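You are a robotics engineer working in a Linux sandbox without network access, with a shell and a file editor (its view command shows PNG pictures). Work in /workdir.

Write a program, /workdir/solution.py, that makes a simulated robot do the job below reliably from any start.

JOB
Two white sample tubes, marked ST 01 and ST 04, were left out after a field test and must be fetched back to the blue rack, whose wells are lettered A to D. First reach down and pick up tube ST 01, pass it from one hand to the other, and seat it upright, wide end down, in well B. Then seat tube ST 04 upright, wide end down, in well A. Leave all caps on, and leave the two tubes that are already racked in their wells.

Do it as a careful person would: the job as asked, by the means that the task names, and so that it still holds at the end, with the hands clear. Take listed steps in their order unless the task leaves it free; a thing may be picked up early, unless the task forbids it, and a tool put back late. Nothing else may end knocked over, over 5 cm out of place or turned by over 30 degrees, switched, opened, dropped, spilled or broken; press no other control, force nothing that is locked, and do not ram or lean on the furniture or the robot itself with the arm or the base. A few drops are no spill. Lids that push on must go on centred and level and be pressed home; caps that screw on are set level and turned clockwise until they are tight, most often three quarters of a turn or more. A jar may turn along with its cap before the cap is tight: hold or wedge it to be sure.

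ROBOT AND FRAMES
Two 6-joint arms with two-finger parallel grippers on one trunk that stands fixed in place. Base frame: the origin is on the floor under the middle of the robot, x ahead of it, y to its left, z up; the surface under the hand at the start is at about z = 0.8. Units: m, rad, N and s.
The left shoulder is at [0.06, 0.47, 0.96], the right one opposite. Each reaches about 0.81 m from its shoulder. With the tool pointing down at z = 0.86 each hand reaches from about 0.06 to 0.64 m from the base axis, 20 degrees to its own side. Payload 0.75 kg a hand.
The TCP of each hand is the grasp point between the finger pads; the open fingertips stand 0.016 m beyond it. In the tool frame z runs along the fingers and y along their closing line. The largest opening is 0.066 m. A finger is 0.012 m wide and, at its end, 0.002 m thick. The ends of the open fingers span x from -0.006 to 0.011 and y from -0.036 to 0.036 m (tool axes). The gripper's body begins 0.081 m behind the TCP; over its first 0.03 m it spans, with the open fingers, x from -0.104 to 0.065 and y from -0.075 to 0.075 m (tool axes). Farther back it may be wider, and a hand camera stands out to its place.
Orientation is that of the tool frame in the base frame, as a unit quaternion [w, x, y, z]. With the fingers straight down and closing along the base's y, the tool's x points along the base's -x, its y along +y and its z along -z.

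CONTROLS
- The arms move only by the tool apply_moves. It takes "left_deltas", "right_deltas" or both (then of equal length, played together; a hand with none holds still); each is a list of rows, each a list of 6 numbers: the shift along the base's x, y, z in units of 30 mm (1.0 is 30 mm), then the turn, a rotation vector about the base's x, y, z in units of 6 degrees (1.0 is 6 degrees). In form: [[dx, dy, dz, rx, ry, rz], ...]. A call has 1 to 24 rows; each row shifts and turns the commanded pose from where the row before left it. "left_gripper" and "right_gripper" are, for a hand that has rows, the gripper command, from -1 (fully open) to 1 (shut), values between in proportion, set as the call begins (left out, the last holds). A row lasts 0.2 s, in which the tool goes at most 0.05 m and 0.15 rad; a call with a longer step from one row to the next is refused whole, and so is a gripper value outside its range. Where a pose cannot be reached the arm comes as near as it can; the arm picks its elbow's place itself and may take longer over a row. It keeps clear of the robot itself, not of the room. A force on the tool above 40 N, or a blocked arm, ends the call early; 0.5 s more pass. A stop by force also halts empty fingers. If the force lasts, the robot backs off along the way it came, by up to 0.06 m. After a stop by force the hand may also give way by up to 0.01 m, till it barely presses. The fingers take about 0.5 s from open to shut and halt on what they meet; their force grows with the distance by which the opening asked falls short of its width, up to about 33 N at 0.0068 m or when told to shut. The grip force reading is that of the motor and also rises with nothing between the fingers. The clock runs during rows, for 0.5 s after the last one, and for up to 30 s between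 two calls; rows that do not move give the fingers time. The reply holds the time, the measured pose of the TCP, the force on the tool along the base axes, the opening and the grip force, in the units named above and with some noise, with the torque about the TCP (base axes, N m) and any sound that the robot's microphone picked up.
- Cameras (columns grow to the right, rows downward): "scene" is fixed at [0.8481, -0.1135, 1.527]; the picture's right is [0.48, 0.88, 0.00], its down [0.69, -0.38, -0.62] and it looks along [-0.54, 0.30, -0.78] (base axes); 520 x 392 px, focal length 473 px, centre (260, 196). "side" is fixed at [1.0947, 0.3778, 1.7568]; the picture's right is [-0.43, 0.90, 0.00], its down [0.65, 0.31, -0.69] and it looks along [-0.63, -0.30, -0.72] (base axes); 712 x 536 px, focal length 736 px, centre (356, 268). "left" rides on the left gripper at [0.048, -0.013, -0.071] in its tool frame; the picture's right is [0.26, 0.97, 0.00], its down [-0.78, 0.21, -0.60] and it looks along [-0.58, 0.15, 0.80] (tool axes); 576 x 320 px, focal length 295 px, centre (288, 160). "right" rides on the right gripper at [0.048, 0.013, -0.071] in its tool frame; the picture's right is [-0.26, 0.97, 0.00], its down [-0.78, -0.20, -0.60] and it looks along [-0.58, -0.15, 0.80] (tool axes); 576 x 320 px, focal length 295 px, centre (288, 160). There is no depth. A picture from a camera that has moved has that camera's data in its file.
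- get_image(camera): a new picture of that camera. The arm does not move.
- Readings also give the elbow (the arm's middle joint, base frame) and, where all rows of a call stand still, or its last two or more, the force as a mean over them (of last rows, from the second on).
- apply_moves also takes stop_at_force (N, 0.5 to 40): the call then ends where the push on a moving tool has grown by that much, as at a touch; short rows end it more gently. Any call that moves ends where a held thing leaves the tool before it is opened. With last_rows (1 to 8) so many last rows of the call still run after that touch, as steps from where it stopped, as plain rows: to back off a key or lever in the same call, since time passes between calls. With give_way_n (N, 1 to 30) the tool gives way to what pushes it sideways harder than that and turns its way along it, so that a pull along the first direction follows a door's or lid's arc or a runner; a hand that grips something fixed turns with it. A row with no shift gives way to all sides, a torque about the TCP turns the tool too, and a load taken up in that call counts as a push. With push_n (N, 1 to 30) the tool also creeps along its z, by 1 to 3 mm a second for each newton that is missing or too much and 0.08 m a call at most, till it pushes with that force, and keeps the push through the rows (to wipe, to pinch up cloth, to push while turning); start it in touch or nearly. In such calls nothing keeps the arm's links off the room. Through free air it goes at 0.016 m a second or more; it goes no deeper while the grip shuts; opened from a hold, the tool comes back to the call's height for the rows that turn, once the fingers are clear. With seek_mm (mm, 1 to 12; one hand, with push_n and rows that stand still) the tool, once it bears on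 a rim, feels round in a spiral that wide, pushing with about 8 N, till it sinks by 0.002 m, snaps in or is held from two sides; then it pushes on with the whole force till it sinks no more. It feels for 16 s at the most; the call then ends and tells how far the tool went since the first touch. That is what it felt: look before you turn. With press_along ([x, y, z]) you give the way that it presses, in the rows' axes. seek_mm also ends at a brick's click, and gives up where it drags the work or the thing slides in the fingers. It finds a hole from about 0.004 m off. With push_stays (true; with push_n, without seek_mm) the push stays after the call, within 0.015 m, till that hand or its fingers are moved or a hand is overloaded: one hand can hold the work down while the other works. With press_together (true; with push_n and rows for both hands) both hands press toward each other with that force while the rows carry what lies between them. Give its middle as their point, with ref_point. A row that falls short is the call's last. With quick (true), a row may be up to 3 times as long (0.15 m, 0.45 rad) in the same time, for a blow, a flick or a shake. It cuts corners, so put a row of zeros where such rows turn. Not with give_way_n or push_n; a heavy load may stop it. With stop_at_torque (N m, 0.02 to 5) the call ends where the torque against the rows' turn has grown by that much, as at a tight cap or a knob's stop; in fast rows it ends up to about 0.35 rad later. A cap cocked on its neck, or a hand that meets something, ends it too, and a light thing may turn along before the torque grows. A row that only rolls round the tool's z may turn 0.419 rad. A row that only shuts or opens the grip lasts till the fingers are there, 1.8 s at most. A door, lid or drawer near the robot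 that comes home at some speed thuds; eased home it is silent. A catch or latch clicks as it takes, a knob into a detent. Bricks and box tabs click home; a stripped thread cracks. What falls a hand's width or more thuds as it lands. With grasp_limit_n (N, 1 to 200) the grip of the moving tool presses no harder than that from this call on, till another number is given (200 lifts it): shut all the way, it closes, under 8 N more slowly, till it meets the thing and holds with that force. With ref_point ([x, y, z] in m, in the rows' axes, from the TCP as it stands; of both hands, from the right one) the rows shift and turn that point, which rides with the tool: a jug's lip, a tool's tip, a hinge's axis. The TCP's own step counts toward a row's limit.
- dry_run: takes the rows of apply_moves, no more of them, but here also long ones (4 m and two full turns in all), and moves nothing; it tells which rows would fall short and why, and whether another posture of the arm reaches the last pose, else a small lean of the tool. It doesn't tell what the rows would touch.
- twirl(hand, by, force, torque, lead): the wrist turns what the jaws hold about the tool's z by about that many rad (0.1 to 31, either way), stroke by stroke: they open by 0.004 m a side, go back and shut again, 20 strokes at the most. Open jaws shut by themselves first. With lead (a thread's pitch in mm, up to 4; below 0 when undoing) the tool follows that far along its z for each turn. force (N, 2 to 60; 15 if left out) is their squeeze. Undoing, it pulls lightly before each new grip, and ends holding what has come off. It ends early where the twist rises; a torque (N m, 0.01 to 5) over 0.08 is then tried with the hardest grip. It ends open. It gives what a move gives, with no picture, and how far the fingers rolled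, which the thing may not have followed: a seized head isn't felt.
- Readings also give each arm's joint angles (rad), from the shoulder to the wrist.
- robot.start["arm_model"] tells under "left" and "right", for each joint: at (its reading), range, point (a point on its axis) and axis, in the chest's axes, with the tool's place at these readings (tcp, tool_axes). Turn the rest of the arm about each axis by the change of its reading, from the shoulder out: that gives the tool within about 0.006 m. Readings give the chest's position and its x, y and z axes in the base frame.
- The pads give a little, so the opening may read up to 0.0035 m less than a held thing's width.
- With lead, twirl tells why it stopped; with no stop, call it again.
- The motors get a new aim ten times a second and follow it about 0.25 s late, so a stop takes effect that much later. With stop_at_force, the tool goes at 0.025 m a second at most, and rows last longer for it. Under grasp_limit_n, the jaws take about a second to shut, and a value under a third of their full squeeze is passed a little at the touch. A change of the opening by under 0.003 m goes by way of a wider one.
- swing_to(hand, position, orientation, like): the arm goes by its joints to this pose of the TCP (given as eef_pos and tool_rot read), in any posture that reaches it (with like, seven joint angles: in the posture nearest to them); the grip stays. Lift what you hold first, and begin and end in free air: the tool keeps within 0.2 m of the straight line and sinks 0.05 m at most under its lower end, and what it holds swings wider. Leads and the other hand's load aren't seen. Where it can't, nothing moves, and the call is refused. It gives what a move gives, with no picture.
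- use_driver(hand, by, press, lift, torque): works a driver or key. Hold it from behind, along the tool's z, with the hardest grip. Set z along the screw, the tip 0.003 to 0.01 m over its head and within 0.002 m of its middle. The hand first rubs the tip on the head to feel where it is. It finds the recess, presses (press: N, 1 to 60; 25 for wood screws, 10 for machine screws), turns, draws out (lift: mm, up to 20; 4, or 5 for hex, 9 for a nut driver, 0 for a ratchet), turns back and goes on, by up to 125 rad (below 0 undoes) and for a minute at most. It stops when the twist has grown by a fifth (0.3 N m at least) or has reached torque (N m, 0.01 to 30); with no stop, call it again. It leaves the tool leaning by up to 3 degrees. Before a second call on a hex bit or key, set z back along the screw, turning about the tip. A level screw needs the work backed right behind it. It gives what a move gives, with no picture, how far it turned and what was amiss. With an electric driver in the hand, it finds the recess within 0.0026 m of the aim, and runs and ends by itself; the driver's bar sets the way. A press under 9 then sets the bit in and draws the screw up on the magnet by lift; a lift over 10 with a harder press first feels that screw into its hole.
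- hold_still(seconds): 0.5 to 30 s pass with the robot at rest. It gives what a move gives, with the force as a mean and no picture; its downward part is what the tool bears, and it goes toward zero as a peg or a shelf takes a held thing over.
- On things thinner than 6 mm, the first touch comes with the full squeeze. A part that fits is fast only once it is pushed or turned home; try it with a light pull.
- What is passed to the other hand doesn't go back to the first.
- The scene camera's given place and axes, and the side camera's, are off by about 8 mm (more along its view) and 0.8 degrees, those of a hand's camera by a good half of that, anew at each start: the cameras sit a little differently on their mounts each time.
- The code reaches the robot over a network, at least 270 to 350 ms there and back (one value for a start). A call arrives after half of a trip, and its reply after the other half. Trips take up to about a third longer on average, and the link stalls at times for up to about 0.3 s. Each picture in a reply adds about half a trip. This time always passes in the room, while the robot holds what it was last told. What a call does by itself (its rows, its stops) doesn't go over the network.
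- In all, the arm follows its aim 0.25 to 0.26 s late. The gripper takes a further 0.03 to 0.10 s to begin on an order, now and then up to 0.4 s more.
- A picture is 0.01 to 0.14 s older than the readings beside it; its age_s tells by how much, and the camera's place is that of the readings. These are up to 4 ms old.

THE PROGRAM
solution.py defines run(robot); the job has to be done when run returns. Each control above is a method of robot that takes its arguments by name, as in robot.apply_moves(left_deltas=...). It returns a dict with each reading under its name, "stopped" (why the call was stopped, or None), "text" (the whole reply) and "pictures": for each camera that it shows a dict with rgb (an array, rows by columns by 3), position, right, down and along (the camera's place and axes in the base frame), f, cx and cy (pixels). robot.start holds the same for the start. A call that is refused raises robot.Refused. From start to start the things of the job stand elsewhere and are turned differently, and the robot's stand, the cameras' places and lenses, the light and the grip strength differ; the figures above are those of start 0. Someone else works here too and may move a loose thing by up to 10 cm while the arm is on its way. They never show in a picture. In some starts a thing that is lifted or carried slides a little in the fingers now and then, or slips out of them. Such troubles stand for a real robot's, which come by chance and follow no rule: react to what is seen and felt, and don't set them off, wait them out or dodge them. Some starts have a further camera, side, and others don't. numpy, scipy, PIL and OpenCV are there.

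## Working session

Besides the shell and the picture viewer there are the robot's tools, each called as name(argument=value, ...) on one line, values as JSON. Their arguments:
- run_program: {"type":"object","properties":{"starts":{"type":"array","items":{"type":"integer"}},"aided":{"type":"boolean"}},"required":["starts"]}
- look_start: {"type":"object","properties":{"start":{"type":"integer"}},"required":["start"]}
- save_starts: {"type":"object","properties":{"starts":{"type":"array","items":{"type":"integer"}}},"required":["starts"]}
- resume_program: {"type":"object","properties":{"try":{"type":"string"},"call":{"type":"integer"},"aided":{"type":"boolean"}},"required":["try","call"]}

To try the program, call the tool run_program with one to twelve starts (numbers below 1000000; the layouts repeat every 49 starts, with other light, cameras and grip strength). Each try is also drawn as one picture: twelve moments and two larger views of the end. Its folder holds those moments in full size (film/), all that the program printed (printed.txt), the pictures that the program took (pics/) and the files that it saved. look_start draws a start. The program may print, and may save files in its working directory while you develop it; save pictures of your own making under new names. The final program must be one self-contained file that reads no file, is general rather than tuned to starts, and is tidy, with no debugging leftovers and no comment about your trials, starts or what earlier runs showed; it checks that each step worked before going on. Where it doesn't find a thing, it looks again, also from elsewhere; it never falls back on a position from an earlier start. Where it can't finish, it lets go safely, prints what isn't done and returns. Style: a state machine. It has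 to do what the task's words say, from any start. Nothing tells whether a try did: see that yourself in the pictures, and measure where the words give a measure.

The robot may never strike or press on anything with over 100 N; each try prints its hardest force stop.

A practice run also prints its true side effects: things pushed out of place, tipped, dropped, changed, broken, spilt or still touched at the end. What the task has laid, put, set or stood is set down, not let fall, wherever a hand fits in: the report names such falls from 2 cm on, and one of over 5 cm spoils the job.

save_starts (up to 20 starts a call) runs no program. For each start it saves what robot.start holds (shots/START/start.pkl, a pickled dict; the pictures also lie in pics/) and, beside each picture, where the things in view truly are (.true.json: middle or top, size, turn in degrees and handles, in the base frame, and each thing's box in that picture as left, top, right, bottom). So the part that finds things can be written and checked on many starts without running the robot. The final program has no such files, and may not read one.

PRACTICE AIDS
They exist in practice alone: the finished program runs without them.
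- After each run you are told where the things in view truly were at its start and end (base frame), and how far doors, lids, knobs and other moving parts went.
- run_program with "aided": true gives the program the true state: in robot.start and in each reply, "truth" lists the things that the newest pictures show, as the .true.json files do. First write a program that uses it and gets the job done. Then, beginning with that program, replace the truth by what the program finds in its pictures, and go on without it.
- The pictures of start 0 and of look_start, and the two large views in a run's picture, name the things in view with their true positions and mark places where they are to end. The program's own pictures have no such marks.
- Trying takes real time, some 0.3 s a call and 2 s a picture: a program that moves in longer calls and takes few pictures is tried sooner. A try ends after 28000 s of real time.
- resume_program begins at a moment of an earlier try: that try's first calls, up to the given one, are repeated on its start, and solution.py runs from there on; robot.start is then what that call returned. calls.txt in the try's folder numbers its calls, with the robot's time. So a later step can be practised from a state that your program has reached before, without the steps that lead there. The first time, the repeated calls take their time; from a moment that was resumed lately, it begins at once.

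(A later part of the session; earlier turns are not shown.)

run_program(starts=[4,8,24,32,40], aided=true)

```text
start 4: the program ran to its end; ended at 500 s after 293 calls; force stops 0; side effects: none; picture: runs/047_start4/film.png
truly, at the start (base frame, m): sample tube middle [0.524, 0.271, 0.895], turned -168.0 degrees; rack well B top [0.534, -0.082, 0.808], turned -90.0 degrees; sample tube middle [0.292, 0.188, 0.895], turned 36.0 degrees; rack well A top [0.534, -0.016, 0.808], turned -90.0 degrees; tube cap middle [0.292, 0.188, 0.986], turned 36.0 degrees; tube cap middle [0.524, 0.271, 0.986], turned -168.0 degrees; tube cap middle [0.534, -0.148, 0.995], turned -80.0 degrees; tube cap middle [0.534, -0.214, 0.995], turned -105.0 degrees; sample tube middle [0.534, -0.148, 0.903], turned -80.0 degrees; crust crumb middle [0.519, 0.237, 0.804], turned -37.0 degrees; crust crumb middle [0.505, 0.209, 0.804], turned -71.0 degrees; crust crumb middle [0.554, 0.321, 0.804], turned 0.0 degrees; crust crumb middle [0.557, 0.365, 0.804], turned -38.0 degrees; blue tube rack middle [0.53, -0.115, 0.819], turned -90.0 degrees; sample tube middle [0.534, -0.214, 0.903], turned -105.0 degrees; crust crumb middle [0.564, 0.212, 0.803], turned 82.0 degrees
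truly, at the end (base frame, m): sample tube middle [0.534, -0.081, 0.903], turned -170.0 degrees; rack well B top [0.534, -0.082, 0.808], turned -90.0 degrees; sample tube middle [0.534, -0.016, 0.903], turned -109.0 degrees; rack well A top [0.534, -0.016, 0.808], turned -90.0 degrees; tube cap middle [0.534, -0.214, 0.995], turned -105.0 degrees; tube cap middle [0.534, -0.148, 0.995], turned -80.0 degrees; sample tube middle [0.534, -0.214, 0.903], turned -105.0 degrees; tube cap middle [0.534, -0.081, 0.995], turned -170.0 degrees; crust crumb middle [0.519, 0.237, 0.804], turned -37.0 degrees; sample tube middle [0.534, -0.148, 0.903], turned -80.0 degrees; crust crumb middle [0.505, 0.209, 0.804], turned -71.0 degrees; grey rock core middle [0.545, -0.551, 0.809], turned -90.0 degrees; crust crumb middle [0.584, 0.248, 0.804], turned 28.0 degrees; brown rock core middle [0.545, -0.591, 0.809], turned -90.0 degrees; crust crumb middle [0.564, 0.212, 0.803], turned 82.0 degrees; white core tray middle [0.545, -0.59, 0.806], turned -90.0 degrees
Could not bring the tube over its well: the tube has left the right hand
Could not stand the tube on the table: the tube has left the right hand
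Both tubes are seated in their wells.

start 8: the program ran to its end; ended at 687 s after 414 calls; force stops 0; side effects: none; picture: runs/047_start8/film.png
truly, at the start (base frame, m): sample tube middle [0.635, 0.196, 0.895], turned -86.0 degrees; rack well B top [0.534, -0.082, 0.808], turned -90.0 degrees; sample tube middle [0.435, 0.148, 0.895], turned 39.0 degrees; rack well A top [0.534, -0.016, 0.808], turned -90.0 degrees; tube cap middle [0.435, 0.148, 0.986], turned 39.0 degrees; tube cap middle [0.534, -0.148, 0.995], turned -80.0 degrees; tube cap middle [0.534, -0.214, 0.995], turned -105.0 degrees; crust crumb middle [0.505, 0.209, 0.804], turned -71.0 degrees; tube cap middle [0.635, 0.196, 0.986], turned -86.0 degrees; crust crumb middle [0.519, 0.237, 0.804], turned -37.0 degrees; sample tube middle [0.534, -0.148, 0.903], turned -80.0 degrees; crust crumb middle [0.555, 0.197, 0.803], turned 88.0 degrees; crust crumb middle [0.554, 0.321, 0.804], turned 0.0 degrees; crust crumb middle [0.564, 0.212, 0.803], turned 82.0 degrees; sample tube middle [0.534, -0.214, 0.903], turned -105.0 degrees; crust crumb middle [0.557, 0.365, 0.804], turned -38.0 degrees
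truly, at the end (base frame, m): sample tube middle [0.533, -0.082, 0.903], turned -14.0 degrees; rack well B top [0.534, -0.082, 0.808], turned -90.0 degrees; sample tube middle [0.532, -0.016, 0.903], turned 113.0 degrees; rack well A top [0.533, -0.016, 0.808], turned -90.0 degrees; tube cap middle [0.534, -0.214, 0.995], turned -105.0 degrees; tube cap middle [0.534, -0.148, 0.995], turned -80.0 degrees; sample tube middle [0.534, -0.214, 0.903], turned -105.0 degrees; tube cap middle [0.533, -0.082, 0.995], turned -14.0 degrees; crust crumb middle [0.557, 0.365, 0.804], turned -38.0 degrees; crust crumb middle [0.554, 0.321, 0.804], turned 0.0 degrees; sample tube middle [0.534, -0.148, 0.903], turned -80.0 degrees; crust crumb middle [0.519, 0.237, 0.804], turned -37.0 degrees; crust crumb middle [0.505, 0.209, 0.804], turned -71.0 degrees; grey rock core middle [0.545, -0.551, 0.809], turned -90.0 degrees; crust crumb middle [0.501, 0.598, 0.804], turned -1.0 degrees; crust crumb middle [0.584, 0.248, 0.804], turned 28.0 degrees
truly, parts that move: tester power switch turns from 0 (shut) to 18 (open) degrees: -0 at the start, -0 to -0 on the way, -0 at the end
Could not reach for the tube: the tube has left the left hand
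Could not grasp the tube: the tube has left the right hand
Both tubes are seated in their wells.

start 24: the program ran to its end; ended at 494 s after 314 calls; force stops 0; side effects: none; picture: runs/047_start24/film.png
truly, at the start (base frame, m): sample tube middle [0.502, 0.311, 0.895], turned 154.0 degrees; rack well B top [0.534, -0.032, 0.808], turned -90.0 degrees; sample tube middle [0.335, 0.112, 0.895], turned -67.0 degrees; rack well A top [0.534, 0.034, 0.808], turned -90.0 degrees; tube cap middle [0.335, 0.112, 0.986], turned -67.0 degrees; tube cap middle [0.502, 0.311, 0.986], turned 154.0 degrees; tube cap middle [0.534, -0.098, 0.995], turned -80.0 degrees; tube cap middle [0.534, -0.164, 0.995], turned -105.0 degrees; sample tube middle [0.534, -0.098, 0.903], turned -80.0 degrees; crust crumb middle [0.505, 0.259, 0.804], turned -71.0 degrees; crust crumb middle [0.519, 0.287, 0.804], turned -37.0 degrees; sample tube middle [0.534, -0.164, 0.903], turned -105.0 degrees; crust crumb middle [0.555, 0.247, 0.803], turned 88.0 degrees; crust crumb middle [0.564, 0.262, 0.803], turned 82.0 degrees; blue tube rack middle [0.53, -0.065, 0.819], turned -90.0 degrees; crust crumb middle [0.584, 0.298, 0.804], turned 28.0 degrees
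truly, at the end (base frame, m): sample tube middle [0.535, -0.032, 0.903], turned -147.0 degrees; rack well B top [0.534, -0.032, 0.808], turned -90.0 degrees; sample tube middle [0.532, 0.035, 0.903], turned -96.0 degrees; rack well A top [0.534, 0.034, 0.808], turned -90.0 degrees; tube cap middle [0.534, -0.164, 0.995], turned -105.0 degrees; tube cap middle [0.534, -0.098, 0.995], turned -80.0 degrees; crust crumb middle [0.519, 0.287, 0.804], turned -37.0 degrees; crust crumb middle [0.554, 0.371, 0.804], turned 0.0 degrees; sample tube middle [0.534, -0.164, 0.903], turned -105.0 degrees; crust crumb middle [0.505, 0.259, 0.804], turned -71.0 degrees; crust crumb middle [0.557, 0.415, 0.804], turned -38.0 degrees; grey rock core middle [0.545, -0.501, 0.809], turned -90.0 degrees; brown rock core middle [0.545, -0.541, 0.809], turned -90.0 degrees; white core tray middle [0.545, -0.54, 0.806], turned -90.0 degrees; crust crumb middle [0.564, 0.262, 0.803], turned 82.0 degrees; crust crumb middle [0.555, 0.247, 0.803], turned 88.0 degrees
truly, parts that move: tester power switch turns from 0 (shut) to 18 (open) degrees: -0 at the start, -0 to -0 on the way, -0 at the end; green test button slides from 0 (shut) to 4 (open) mm: -0 at the start, -0 to -0 on the way, -0 at the end; vent valve turns from 0 (shut) to 90 (open) degrees: 0 at the start, 0 to 0 on the way, 0 at the end; tester lid turns from 0 (shut) to 100 (open) degrees: -0 at the start, -0 to -0 on the way, -0 at the end
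Could not reach for the tube: the tube has left the left hand
Could not bring the tube over its well: the tube has left the left hand
Both tubes are seated in their wells.

start 32: the program ran to its end; ended at 626 s after 400 calls; force stops 0; side effects: tube was dropped, not set down; tube went back to the first hand; picture: runs/047_start32/film.png
truly, at the start (base frame, m): sample tube middle [0.592, 0.305, 0.895], turned 66.0 degrees; rack well B top [0.534, -0.082, 0.808], turned -90.0 degrees; sample tube middle [0.425, 0.087, 0.895], turned 75.0 degrees; rack well A top [0.534, -0.016, 0.808], turned -90.0 degrees; tube cap middle [0.425, 0.087, 0.986], turned 75.0 degrees; tube cap middle [0.534, -0.148, 0.995], turned -80.0 degrees; sample tube middle [0.534, -0.148, 0.903], turned -80.0 degrees; tube cap middle [0.534, -0.214, 0.995], turned -105.0 degrees; blue tube rack middle [0.53, -0.115, 0.819], turned -90.0 degrees; sample tube middle [0.534, -0.214, 0.903], turned -105.0 degrees; gravel stone middle [0.487, 0.776, 0.805], turned 44.0 degrees; pebble middle [0.496, 0.813, 0.804], turned -47.0 degrees; gravel stone middle [0.497, 0.789, 0.803], turned -33.0 degrees; gravel stone middle [0.493, 0.839, 0.805], turned -20.0 degrees; gravel stone middle [0.486, 0.866, 0.804], turned 48.0 degrees; pebble middle [0.517, 0.793, 0.804], turned -64.0 degrees
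truly, at the end (base frame, m): sample tube middle [0.532, -0.086, 0.903], turned 23.0 degrees; rack well B top [0.533, -0.086, 0.808], turned -90.0 degrees; sample tube middle [0.531, -0.022, 0.903], turned 38.0 degrees; rack well A top [0.533, -0.02, 0.808], turned -90.0 degrees; tube cap middle [0.534, -0.217, 0.995], turned -105.0 degrees; tube cap middle [0.533, -0.151, 0.995], turned -80.0 degrees; sample tube middle [0.534, -0.217, 0.903], turned -105.0 degrees; tube cap middle [0.532, -0.086, 0.995], turned 23.0 degrees; crust crumb middle [0.557, 0.365, 0.804], turned -38.0 degrees; sample tube middle [0.533, -0.151, 0.903], turned -80.0 degrees; crust crumb middle [0.519, 0.237, 0.804], turned -37.0 degrees; grey rock core middle [0.545, -0.551, 0.809], turned -90.0 degrees; brown rock core middle [0.545, -0.591, 0.809], turned -90.0 degrees; white core tray middle [0.545, -0.59, 0.806], turned -90.0 degrees; crust crumb middle [0.584, 0.248, 0.804], turned 28.0 degrees; tube cap middle [0.531, -0.022, 0.995], turned 38.0 degrees
Could not bring the tube over its well: the tube has left the right hand
Could not bring the tube over its well: the tube has left the right hand
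Could not lower the tube into its well: the tube cannot be made out at the rack
Both tubes are seated in their wells.

start 40: the program ran to its end; ended at 303 s after 197 calls; force stops 0; side effects: none; picture: runs/047_start40/film.png
truly, at the start (base frame, m): sample tube middle [0.548, 0.295, 0.895], turned 17.0 degrees; rack well B top [0.584, -0.082, 0.808], turned -90.0 degrees; sample tube middle [0.442, 0.116, 0.895], turned 19.0 degrees; rack well A top [0.584, -0.016, 0.808], turned -90.0 degrees; tube cap middle [0.442, 0.116, 0.986], turned 19.0 degrees; tube cap middle [0.548, 0.295, 0.986], turned 17.0 degrees; tube cap middle [0.584, -0.148, 0.995], turned -80.0 degrees; tube cap middle [0.584, -0.214, 0.995], turned -105.0 degrees; sample tube middle [0.584, -0.148, 0.903], turned -80.0 degrees; crust crumb middle [0.555, 0.209, 0.804], turned -71.0 degrees; crust crumb middle [0.569, 0.237, 0.804], turned -37.0 degrees; sample tube middle [0.584, -0.214, 0.903], turned -105.0 degrees; crust crumb middle [0.604, 0.321, 0.804], turned 0.0 degrees; blue tube rack middle [0.58, -0.115, 0.819], turned -90.0 degrees; crust crumb middle [0.607, 0.365, 0.804], turned -38.0 degrees; crust crumb middle [0.614, 0.212, 0.803], turned 82.0 degrees
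truly, at the end (base frame, m): sample tube middle [0.583, -0.081, 0.903], turned -129.0 degrees; rack well B top [0.584, -0.082, 0.808], turned -90.0 degrees; sample tube middle [0.583, -0.016, 0.903], turned -8.0 degrees; rack well A top [0.584, -0.016, 0.808], turned -90.0 degrees; tube cap middle [0.584, -0.214, 0.995], turned -105.0 degrees; tube cap middle [0.584, -0.148, 0.995], turned -80.0 degrees; sample tube middle [0.584, -0.214, 0.903], turned -105.0 degrees; tube cap middle [0.583, -0.081, 0.995], turned -129.0 degrees; crust crumb middle [0.607, 0.365, 0.804], turned -38.0 degrees; crust crumb middle [0.604, 0.321, 0.804], turned 0.0 degrees; sample tube middle [0.584, -0.148, 0.903], turned -80.0 degrees; crust crumb middle [0.569, 0.237, 0.804], turned -37.0 degrees; crust crumb middle [0.555, 0.209, 0.804], turned -71.0 degrees; grey rock core middle [0.595, -0.551, 0.809], turned -90.0 degrees
truly, parts that move: tester power switch turns from 0 (shut) to 18 (open) degrees: -0 at the start, -0 to -0 on the way, -0 at the end
Both tubes are seated in their wells.
```

```bash
cd /workdir/runs; grep "== GRASP\|== LET_GO\|== PRESENT\|== PUT_DOWN\|== LOWER\|== RELEASE\|TEST DROP\|SETBACK\|stock" 047_start32/log.txt | cut -c1-165; grep -v "label\|arrived\|stays\|error\|rack F\|rack left\|rack right" 047_start32/log.txt | cut -c1-150 | grep -B20 "cannot be made out" | grep -v "None$"; grep -n "receiver" ../dev/p*.py | cut -c1-170
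```

```text
   0.0 #1   stock [ 0.532 -0.116  0.8  ] [(None, [0.422, 0.086, 0.8], [0.0, 0.0, 1.0]), (None, [0.588, 0.304, 0.8], [0.0, 0.0, 1.0])] [([0.592, 0.305, 0.895], 0), ([
  27.1 #21 == GRASP left ST 01
  40.0 #31 == PRESENT left ST 01
  69.3 #55 == GRASP right ST 01
  78.8 #62 == LET_GO right ST 01
 100.4 #74 TEST DROP right [0.469 0.08  1.092]
 106.2 #75 !! SETBACK the tube has left the right hand
 117.5 #80   stock [ 0.532 -0.116  0.8  ] [('ST 04', [0.422, 0.086, 0.8], [0.0, 0.0, 1.0]), ('ST 01', [0.433, 0.039, 0.819], [-0.87, -0.48, -0.04])] [([0.354, -0.006
 141.0 #88 == GRASP right ST 01
 154.0 #98 == PUT_DOWN right ST 01
 195.0 #121   stock [ 0.532 -0.116  0.8  ] [('ST 04', [0.422, 0.086, 0.8], [0.0, 0.0, 1.0]), ('ST 01', [0.366, -0.07, 0.801], [-0.02, -0.02, 1.0])] [([0.364, -0.071,
 219.7 #135 == GRASP right ST 01
 241.3 #152 TEST DROP right [ 0.402 -0.053  0.918]
 241.3 #152 !! SETBACK the tube has left the right hand
 256.3 #160   stock [ 0.532 -0.116  0.8  ] [('ST 04', [0.422, 0.086, 0.8], [0.0, 0.0, 1.0]), ('ST 01', [0.469, -0.067, 0.862], [0.97, -0.17, -0.15])] [([0.565, -0.08
 281.0 #169 == GRASP right ST 01
 301.4 #184 == PRESENT right ST 01
 335.3 #200 == GRASP left ST 01
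 346.2 #208 == LET_GO left ST 01
 407.9 #248 == LOWER left ST 01
 417.9 #256 !! SETBACK the tube cannot be made out at the rack
 428.9 #260   stock [ 0.532 -0.116  0.8  ] [('ST 04', [0.422, 0.086, 0.8], [0.0, 0.0, 1.0]), ('ST 01', [0.539, -0.086, 0.944], [-0.06, 0.01, 1.0])] [([0.424, 0.087, 
 481.4 #293 == LOWER left ST 01
 489.8 #300 == RELEASE left ST 01
 538.2 #332 == GRASP left ST 04
 589.1 #371 == LOWER left ST 04
 599.1 #379 == RELEASE left ST 04
 407.9 #248   track 40 rF ('like 0.36 45/52', [0.6, 0.1, -0.6], [0.0, -0.2, 0.0])
 407.9 #248   measure foot [0.8, 0.6, 37.0] c [0.9, 0.7, 37.0] tilt [0.0, 0.0] TRUE c [0.0, 2.0, 36.0] tilt 1 ft [0.844, 1.035]
 407.9 #248 == LOWER left ST 01
 412.6 #250   glided left lead [0.2, -0.7, -0.5, -0.3, -0.6, -0.0] miss [-1.3, -0.3, 4.3] [0.3, -0.0, 0.1]
 412.6 #250   glided left lead [0.2, -0.7, -0.5, -0.3, -0.6, -0.0] miss [-1.3, -0.3, -1.7] [0.3, -0.0, -0.0]
 414.4 #251   glided left lead [0.2, -1.0, 0.1, -0.8, -0.0, 0.3] miss [-0.1, -0.2, 3.8] [-0.1, -0.2, -0.5]
 414.4 #253   truth new [([0.531, -0.085, 0.917], 1)]
 414.4 #253   track 41 rF ('like 0.41 34/38', [-0.6, -0.2, 0.1], [-0.2, -0.1, 0.0])
 414.4 #253   measure foot [-0.7, 0.4, 15.3] c [-0.6, 0.1, 15.3] tilt [0.0, -0.2] TRUE c [-2.0, 1.0, 14.0] tilt 1 ft [0.822, 1.013]
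 414.4 #253 TEST FIB left 6 -7.7
 417.9 #254   glided left lead [-0.0, -0.2, -0.0, -0.8, -0.3, 0.8] miss [0.9, 1.3, -0.6] [-0.5, 0.2, 0.3]
 417.9 #256   truth new [([0.531, -0.086, 0.904], 1)]
 417.9 #256 !! SETBACK the tube cannot be made out at the rack
../dev/p5_world.py:24:        self.name, self.receiver = None, None
../dev/p6_job.py:73:        if not any(tube.name == TO_BE_PASSED and tube.receiver for tube in tubes):
../dev/p6_job.py:132:        if tube.name and upright and (tube.receiver is hand or not (tube.receiver or tube.name == TO_BE_PASSED)):
../dev/p6_job.py:134:        if tube.name and not (upright and tube.receiver is hand):
../dev/p6_job.py:137:        surcharge = DETOUR_COST + 3 * (tube.receiver is hand.other)
../dev/p6_job.py:207:            giver.load, tube.receiver, self.after_lift = None, hand, State.HOVER
```

```bash
cd /workdir/dev; ls; wc -l p*.py; cat p6_job.py
```

```text
__pycache__
ba.py
bench.pkl
bench.py
brief.sh
build.sh
debug.py
dig.py
ed.py
errs.pkl
f0.txt
f0_old.txt
f1.txt
f1_old.txt
fake.py
fake_all.txt
fake_all2.txt
fallen.pkl
fits.pkl
kin.py
lib.py
m0.png
m1.png
m2.png
mkbench.py
mont.py
old
p0_base.py
p1_vision.py
p2_label.py
p3_arm.py
p4_plan.py
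p5_world.py
p6_job.py
rep.py
replay.py
summ.py
t1.py
t10.py
t11.py
t12.py
t13.py
t14.py
t2.py
t20.py
t21.py
t22.py
t23.py
t24.py
t25.py
t26.py
t27.py
t28.py
t29.py
t3.py
t30.py
t31.py
t32.py
t33.py
t34.py
t35.py
t36.py
t37.py
t38.py
t39.py
t4.py
t40.py
t41.py
t42.py
t43.py
t44.out
t44.py
t45.py
t46.py
t47.py
t48.py
t49.py
t5.py
t50.py
t51.py
t52.py
t53.py
t54.pkl
t54.py
t6.py
t7.py
t8.py
t9.py
   157 p0_base.py
   542 p1_vision.py
    56 p2_label.py
   358 p3_arm.py
   143 p4_plan.py
   446 p5_world.py
   372 p6_job.py
  2074 total

# ---------------------------------------------------------------------- the job

ORDERS = {"ST 01": "B", "ST 04": "A"}
TO_BE_PASSED = "ST 01"
PITCHES = (8, 15, 22, 29, 36)
GIVING_GRIPS = side_grips({0.155: 0, 0.097: 1}, PITCHES[:4])
TAKING_GRIPS = side_grips({0.097: 0, 0.089: 0.4, 0.155: 0}, PITCHES[:4])
SEATING_GRIPS = side_grips({0.125: 0, 0.105: 0.2, 0.145: 0.2}, PITCHES)
LYING_GRIPS = side_grips({0.125: 0, 0.105: 0.2, 0.145: 0.2}, (0, 10, 20, 30), depth=-0.007)
DETOUR_COST = 25  # of standing a tube on the table to grasp it anew
# For a tube that lies far off: by its collar, the hand leaning back over its foot.
FAR_GRIPS = [(side_grip(0.058, -pitch * DEG, -0.007, np.pi), DETOUR_COST) for pitch in (20, 30, 40)]
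TRIES_PER_HOLD, MOST_FRESH_STARTS = 4, 20


class State(enum.Enum):
    SURVEY = "find the rack and the tubes"
    IDENTIFY = "read the labels"
    REARRANGE = "stand a tube where its label can be seen"
    CHOOSE = "choose the next tube and the hand for it"
    REACH = "reach for the tube"
    GRASP = "grasp the tube"
    LIFT = "lift the tube"
    PRESENT = "hold the tube out to the other hand"
    LET_GO = "leave the tube to the other hand"
    HOVER = "bring the tube over its well"
    OBSERVE = "bring the free hand's camera to the well"
    ALIGN = "line the tube up with its well"
    LOWER = "lower the tube into its well"
    RELEASE = "release the tube"
    PUT_DOWN = "stand the tube on the table"
    DRAW_BACK = "draw the hands back for a fresh start"
    FINISH = "take the hands clear"
    GIVE_UP = "let go safely"
    DONE = "done"


class Job:
    """The state machine: each state is a method that returns the next state."""

    def __init__(self, robot):
        self.world = World(robot)
        self.failures = Setback, robot.Refused
        self.tube = self.hand = None  # the tube whose turn it is, and the hand that is to grasp it
        self.grips = []               # the grips that it may use, with their costs
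        self.stance = None            # the tool pose that it is bound for
        self.after_lift = None        # the state that is due while the tube is held
        self.fresh_starts = 0
        self.tries_left = 0           # with the present hold on the tube

    def run(self):
        state = State.SURVEY
        while state is not State.DONE:
            try:
                state = getattr(self, state.name.lower())()
            except self.failures as failure:
                print(f"Could not {state.value}: {failure}")
                for hand in self.world.hands:
                    hand.shun(hand.joints)
                state = State.DRAW_BACK
        for line in self.left_undone() or ["Both tubes are seated in their wells."]:
            print(line)

    def waiting(self):
        """The tubes that are still to be seated, in their order."""
        return [tube for name in ORDERS for tube in self.world.tubes if tube.name == name and not self.is_seated(tube)]

    def left_undone(self):
        tubes = self.world.tubes
        lines = [f"Not done: {name} is not seated in well {letter}." for name, letter in ORDERS.items()
                 if not any(tube.name == name and self.is_seated(tube) for tube in tubes)]
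        if not any(tube.name == TO_BE_PASSED and tube.receiver for tube in tubes):
            lines.append(f"Not done: {TO_BE_PASSED} has not been passed from hand to hand.")
        return lines + [f"Not done: the {hand.name} hand found no safe place to put its tube down."
                        for hand in self.world.hands if hand.load]

    @property
    def well(self):
        return well_pose(self.world.rack, ORDERS[self.tube.name])

    @property
    def over_well(self):
        """Where the tube first hovers, from its well: above it, and aside from its neighbours."""
        offsets = [(self.well.p - tube.pose.p) * [1, 1, 0] for tube in self.world.resting(self.tube)]
        return 0.075 * UP + 0.012 * sum(unit(offset) for offset in offsets if length(offset) < 0.1)

    def seating_stance(self, hand, grip):
        return best_stance(hand, self.well, grip, self.world.things(self.tube), NARROW_OPENING, self.over_well,
                           self.world.eyes_on(self.well))

    def is_seated(self, tube):
        return (tube.set_down and not tube.lost and self.world.well_holding(tube.pose) == ORDERS[tube.name]
                and tube.pose.p[2] < TABLE_Z + WELL_FLOOR + 0.007 and tube.pose.axis[2] > np.cos(4 * DEG))

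    # Taking stock.

    def survey(self):
        self.world.survey()
        return State.CHOOSE if self.world.tubes[0].name else State.IDENTIFY

    def identify(self):
        world, self.after_lift = self.world, State.PUT_DOWN
        for view in itertools.chain(world.fixed_views(), map(world.glance, world.hands)):
            world.read_labels(view)
        for attempt, tube in zip(range(12), itertools.cycle(sorted(world.tubes, key=lambda tube: tube.middle[0]))):
            if not (world.name_tubes() or tube.holder):
                hands = sorted(world.hands, key=lambda hand: length(hand.shoulder - tube.middle))
                hand = hands[int(attempt % 6 in (2, 3) and length(hands[1].shoulder - tube.middle) < 0.8)]
                if not world.inspect(hand, tube, tube.label_prospects):
                    world.park(hand.other)
        return State.CHOOSE if world.name_tubes(lead=0.4) else State.REARRANGE

    def rearrange(self):
        self.world.forget_names()
        if self.tube and self.tube.holder:
            return State.PUT_DOWN
        self.plan(min(self.world.tubes, key=lambda tube: self.plan(tube, State.PUT_DOWN)), State.PUT_DOWN)
        return State.REACH

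    def seatable(self, hand, grips):
        """These grips, with what it costs this hand to seat the tube in each added."""
        return [(grip, cost + self.seating_stance(hand, grip)[0]) for grip, cost in grips]

    def taking_grips(self, taker, giver_grip):
        grips = [(grip, cost) for grip, cost in TAKING_GRIPS if abs(grip.p[2] - giver_grip.p[2]) > 0.045]
        return [(grip, min(cost, DETOUR_COST)) for grip, cost in self.seatable(taker, grips)]

    def ways(self, hand):
        """What this hand could do with the tube: the state that would follow the lift, and the grips for that."""
        tube, upright = self.tube, self.tube.pose.axis[2] > 0.97
        if tube.name and upright and (tube.receiver is hand or not (tube.receiver or tube.name == TO_BE_PASSED)):
            yield State.HOVER, self.seatable(hand, SEATING_GRIPS)
        if tube.name and not (upright and tube.receiver is hand):
            yield State.PRESENT, [(grip, cost + 4 + min(more for _, more in self.taking_grips(hand.other, grip)))
                                  for grip, cost in (GIVING_GRIPS if upright else FAR_GRIPS)]
        surcharge = DETOUR_COST + 3 * (tube.receiver is hand.other)
        yield State.PUT_DOWN, ([(grip, cost + surcharge) for grip, cost in SEATING_GRIPS]
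                               + [(grip, cost + surcharge + 1) for grip, cost in LYING_GRIPS])

    def plan(self, tube, only=None):
        """Makes it this tube's turn and settles on the cheapest way to go on with it; gives the cost."""
        self.tube = tube
        cost, self.hand, self.after_lift, self.grips = min(
            ((float(best_grasp(hand, tube.pose, grips, self.world.things(tube))[0]), hand, state, grips)
             for hand in self.world.hands for state, grips in self.ways(hand) if only in (None, state)),
            key=lambda plan: plan[0])
        return cost

    def must_make_room(self, first, second):
        """Whether the second tube hinders the first so much that it is safer to stand it aside."""
        hindered = self.plan(first)
        second.lost = True
        gain = hindered - self.plan(first)
        second.lost = False
        return gain > self.plan(second, State.PUT_DOWN) - DETOUR_COST + 2.5 + self.fresh_starts / 4

    def choose(self):
        waiting = self.waiting()
        if self.tube and self.tube.holder:
            self.tries_left -= 1
            self.world.check_grip(self.tube)
            return self.after_lift if self.tries_left > 0 else State.PUT_DOWN
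        if not waiting:
            return State.FINISH
        if not (len(waiting) > 1 and self.must_make_room(*waiting) or np.isfinite(self.plan(waiting[0]))):
            raise Setback(f"{waiting[0].name} is out of reach")
        return State.REACH

    # Grasping, from the table or from the other hand.

    def reach(self):
        world, hand, tube = self.world, self.hand, self.tube
        if not (tube.holder or world.park(hand.other)) and world.park(hand):
            world.park(hand.other)
        _, self.stance, opening = best_grasp(hand, tube.pose, self.grips, world.obstacles(hand, tube))
        if not self.stance:
            raise Setback("there is no room for the hand")
        ready = self.stance.shifted(STAND_OFF * backward(self.stance, tube.pose))
        if not tube.holder:
            overhead = np.r_[ready.p[:2], TABLE_Z + 0.3]
            world.inspect(hand, tube, lambda eyes: -12 * length(eyes - overhead))
        hand.open(opening)
        world.bring(hand, ready)
        return State.GRASP

    def grasp(self):
        world, hand, tube = self.world, self.hand, self.tube
        back, sighted = backward(self.stance, tube.pose), False
        if not tube.holder:
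            world.watch()
        elif world.has_slid(tube):
            raise Setback("the tube has slid in the fingers")
        for gap, shift, tilt in ((0.042, 0.012, 3 * DEG), (0, 0.005, 1.5 * DEG), (0, 0.003, DEG)):
            if world.sight(world.hand_view(hand), tube, shift if sighted else 0.012, tilt):
                sighted = True
            elif gap or sighted:
                world.watch()
            else:
                raise Setback("the hand's camera does not show the tube")
            hand.glide(self.stance.shifted(gap * back), tube.pose.axis, across=0.004 if gap else 0.002)
        if not hand.close():
            raise Setback("the fingers have missed the tube")
        hand.load, self.tries_left = hand.tool.inverse() @ tube.pose, TRIES_PER_HOLD
        giver, tube.holder, tube.set_down = tube.holder, hand, False
        if giver:
            giver.load, tube.receiver, self.after_lift = None, hand, State.HOVER
        return State.LET_GO if giver else State.LIFT

    def lift(self):
        self.hand.glide(self.hand.tool.shifted(0.05 * UP))
        self.world.check_grip(self.tube)
        return self.after_lift

    def present(self):
        world, giver = self.world, self.tube.holder
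        self.hand = taker = giver.other
        grip, _ = min(self.taking_grips(taker, giver.load.inverse()), key=lambda option: option[1], default=(None, 0))
        tool = grip and meeting_place(giver, grip, world.things(), world.taken_places())
        if not tool:
            return State.PUT_DOWN
        world.park(taker)
        world.bring(giver, tool)
        world.check_grip(self.tube)
        self.grips = self.taking_grips(taker, giver.load.inverse())
        return State.REACH

    def let_go(self):
        giver = self.hand.other
        giver.open()
        giver.glide(giver.tool.shifted(STAND_OFF * backward(giver.tool, self.tube.pose)))
        self.world.check_grip(self.tube)
        return State.HOVER

    # Seating.

    def hover(self):
        world, hand = self.world, self.tube.holder
        cost, self.stance = self.seating_stance(hand, hand.load.inverse())
        if not np.isfinite(cost):
            return State.PUT_DOWN
        if not world.park(hand.other):
            raise Setback(f"the {hand.other.name} hand cannot get out of the way")
        halts = self.stance.shifted(0.21 * UP + np.outer([0.03, 0.06, 0.09, 0.12], backward(self.stance, self.well)))
        if world.go(hand, halts[np.argsort(hand.overstretch(halts), kind="stable")]):
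            world.check_grip(self.tube)
            self.stance = self.seating_stance(hand, hand.load.inverse())[1]
        world.bring(hand, self.stance.shifted(self.over_well))
        return State.OBSERVE

    def observe(self):
        world, hand, well = self.world, self.tube.holder, self.well
        fixed_sight = [*world.eyes_on(well), well.at(1)][0] - well.p

        def appeal(eyes):
            sights = eyes - well.at(WELL_DEPTH)
            return (2 * ramp(angle_between(sights, fixed_sight), 60 * DEG) - 14 * length(sights)
                    - 3 * np.abs(unit(sights)[:, 2] - 0.65))

        needed = well.point(np.vstack([0.03 * SIDES[::9] + WELL_DEPTH * UP, 0.018 * SIDES[::9] + 0.11 * UP]))
        points = np.vstack([needed, well.at(np.array([0.05, 0.14, 0.17])),
                            world.rack.point([(x, y, 0.015) for x in (-0.035, 0.035) for y in (0, 0.11)])])
        ahead = hand.spheres(hand.solve(self.stance.shifted(np.outer([0, STAND_OFF], backward(self.stance, well)))))
        for least in (50, 40, 30, 19):
            if not world.look_at(hand.other, points, appeal, self.tube, ahead.reshape(-1, 4)):
                break
            view = world.hand_view(hand.other)
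            if world.tie_to_rack(view, view.camera.p, 0.012, 2.5 * DEG) >= least and view.look(needed)[1].all():
                break
            hand.other.shun(hand.other.joints)
        return State.ALIGN

    def measure(self, shift, tilt):
        """Notes where the held tube is seen; gives its pose in its well's frame."""
        hand = self.tube.holder
        seen = self.world.measure_at_rack(self.tube, hand.other, shift, tilt)
        hand.note_load(seen)
        return self.well.inverse() @ seen

    def steer(self, height, **options):
        """Moves the tube upright onto its well's axis, its foot so high above the floor. Tells whether it got down."""
        hand, goal = self.tube.holder, self.well.shifted(height * UP)
        hand.glide(lining_up(hand.held, goal) @ hand.tool, **options)
        return hand.held.p[2] < goal.p[2] + 0.004

    def align(self):
        self.measure(0.012, 3 * DEG)
        self.steer(WELL_DEPTH + 0.022)
        self.measure(0.006, 1.5 * DEG)
        for attempt in range(6):
            self.steer(WELL_DEPTH + 0.007, across=0.0008, along=0.003)
            seen = self.measure(0.004, 1.5 * DEG)
            if length(seen.p[:2]) < 0.0013 + 0.0002 * attempt and angle_between(seen.axis, UP) < 2 * DEG:
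                return State.LOWER
        raise Setback("the tube does not come to rest over the well")

    def lower(self):
        for height in (WELL_DEPTH + 0.001, WELL_DEPTH - 0.005, WELL_DEPTH - 0.011):
            if not self.steer(height, pace=0.003, across=0.0015, along=0.003, deeper=WELL_DEPTH):
                break
        seen = self.measure(0.004, 1.5 * DEG)
        if seen.p[2] > WELL_DEPTH - 0.004 or length(seen.p[:2]) > 0.006:
            raise Setback("the tube has not gone into the well")
        for _ in range(3):
            self.steer(0.001, pace=0.004, across=0.003, along=0.003, deeper=0.003, attempts=3)
            if self.measure(0.004, 1.5 * DEG).p[2] < 0.005:
                return State.RELEASE
        raise Setback("the tube does not reach the well's floor")

    def leave(self):
        """Opens the hand a little and draws it back from the tube, which stays where it is."""
        tube, hand = self.tube, self.tube.holder
        hand.relax()
        tube.resting, tube.holder, tube.unclear_to, centred = tube.pose, None, [], hand.tool
        hand.open(NARROW_OPENING)
        hand.glide(centred.shifted(0.008 * UP), across=0.003)
        hand.glide(centred.shifted(0.012 * UP + STAND_OFF * backward(centred, Pose())))
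        hand.open()

    def release(self):
        tube, observer = self.tube, self.tube.holder.other
        tube.set_down = True
        self.leave()
        tube.resting = self.world.measure_at_rack(tube, observer, 0.004, 2 * DEG)
        if not self.is_seated(tube):
            tube.set_down = False
            raise Setback("the tube is not seated")
        return State.CHOOSE

    # Starting afresh, and ending.

    def put_down(self):
        world, hand = self.world, self.tube.holder
        y = 0 if self.tube in self.waiting()[:1] else world.rack.point([0, 0.35, 0])[1]
        tool = standing_place(hand, world.things(), world.taken_places(), y)
        if not tool:
            raise Setback("there is no room on the table")
        world.bring(hand, tool.shifted(0.06 * UP))
        world.check_grip(self.tube)
        hand.glide(lining_up(hand.held, Pose((*hand.held.p[:2], TABLE_Z + 0.025))) @ hand.tool)
        hand.touch_down()
        self.leave()
        return State.DRAW_BACK

    def draw_back(self):
        for hand in sorted(self.world.hands, key=lambda hand: bool(hand.load)):
            hand.doubt = FLAW_DOUBT
            with contextlib.suppress(*self.failures):
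                self.world.withdraw(hand)
                if not hand.load:
                    hand.open()
        self.fresh_starts += 1
        return State.SURVEY if self.fresh_starts < MOST_FRESH_STARTS else State.GIVE_UP

    def finish(self):
        for hand in self.world.hands * 2:
            self.world.park(hand)
        self.world.watch()
        return State.DONE

    def give_up(self):
        self.world.unsure = False
        for _ in range(3):
            with contextlib.suppress(*self.failures):
                if any(hand.load for hand in self.world.hands):
                    self.put_down()
            self.draw_back()
        return State.DONE


def run(robot):
    Job(robot).run()
```

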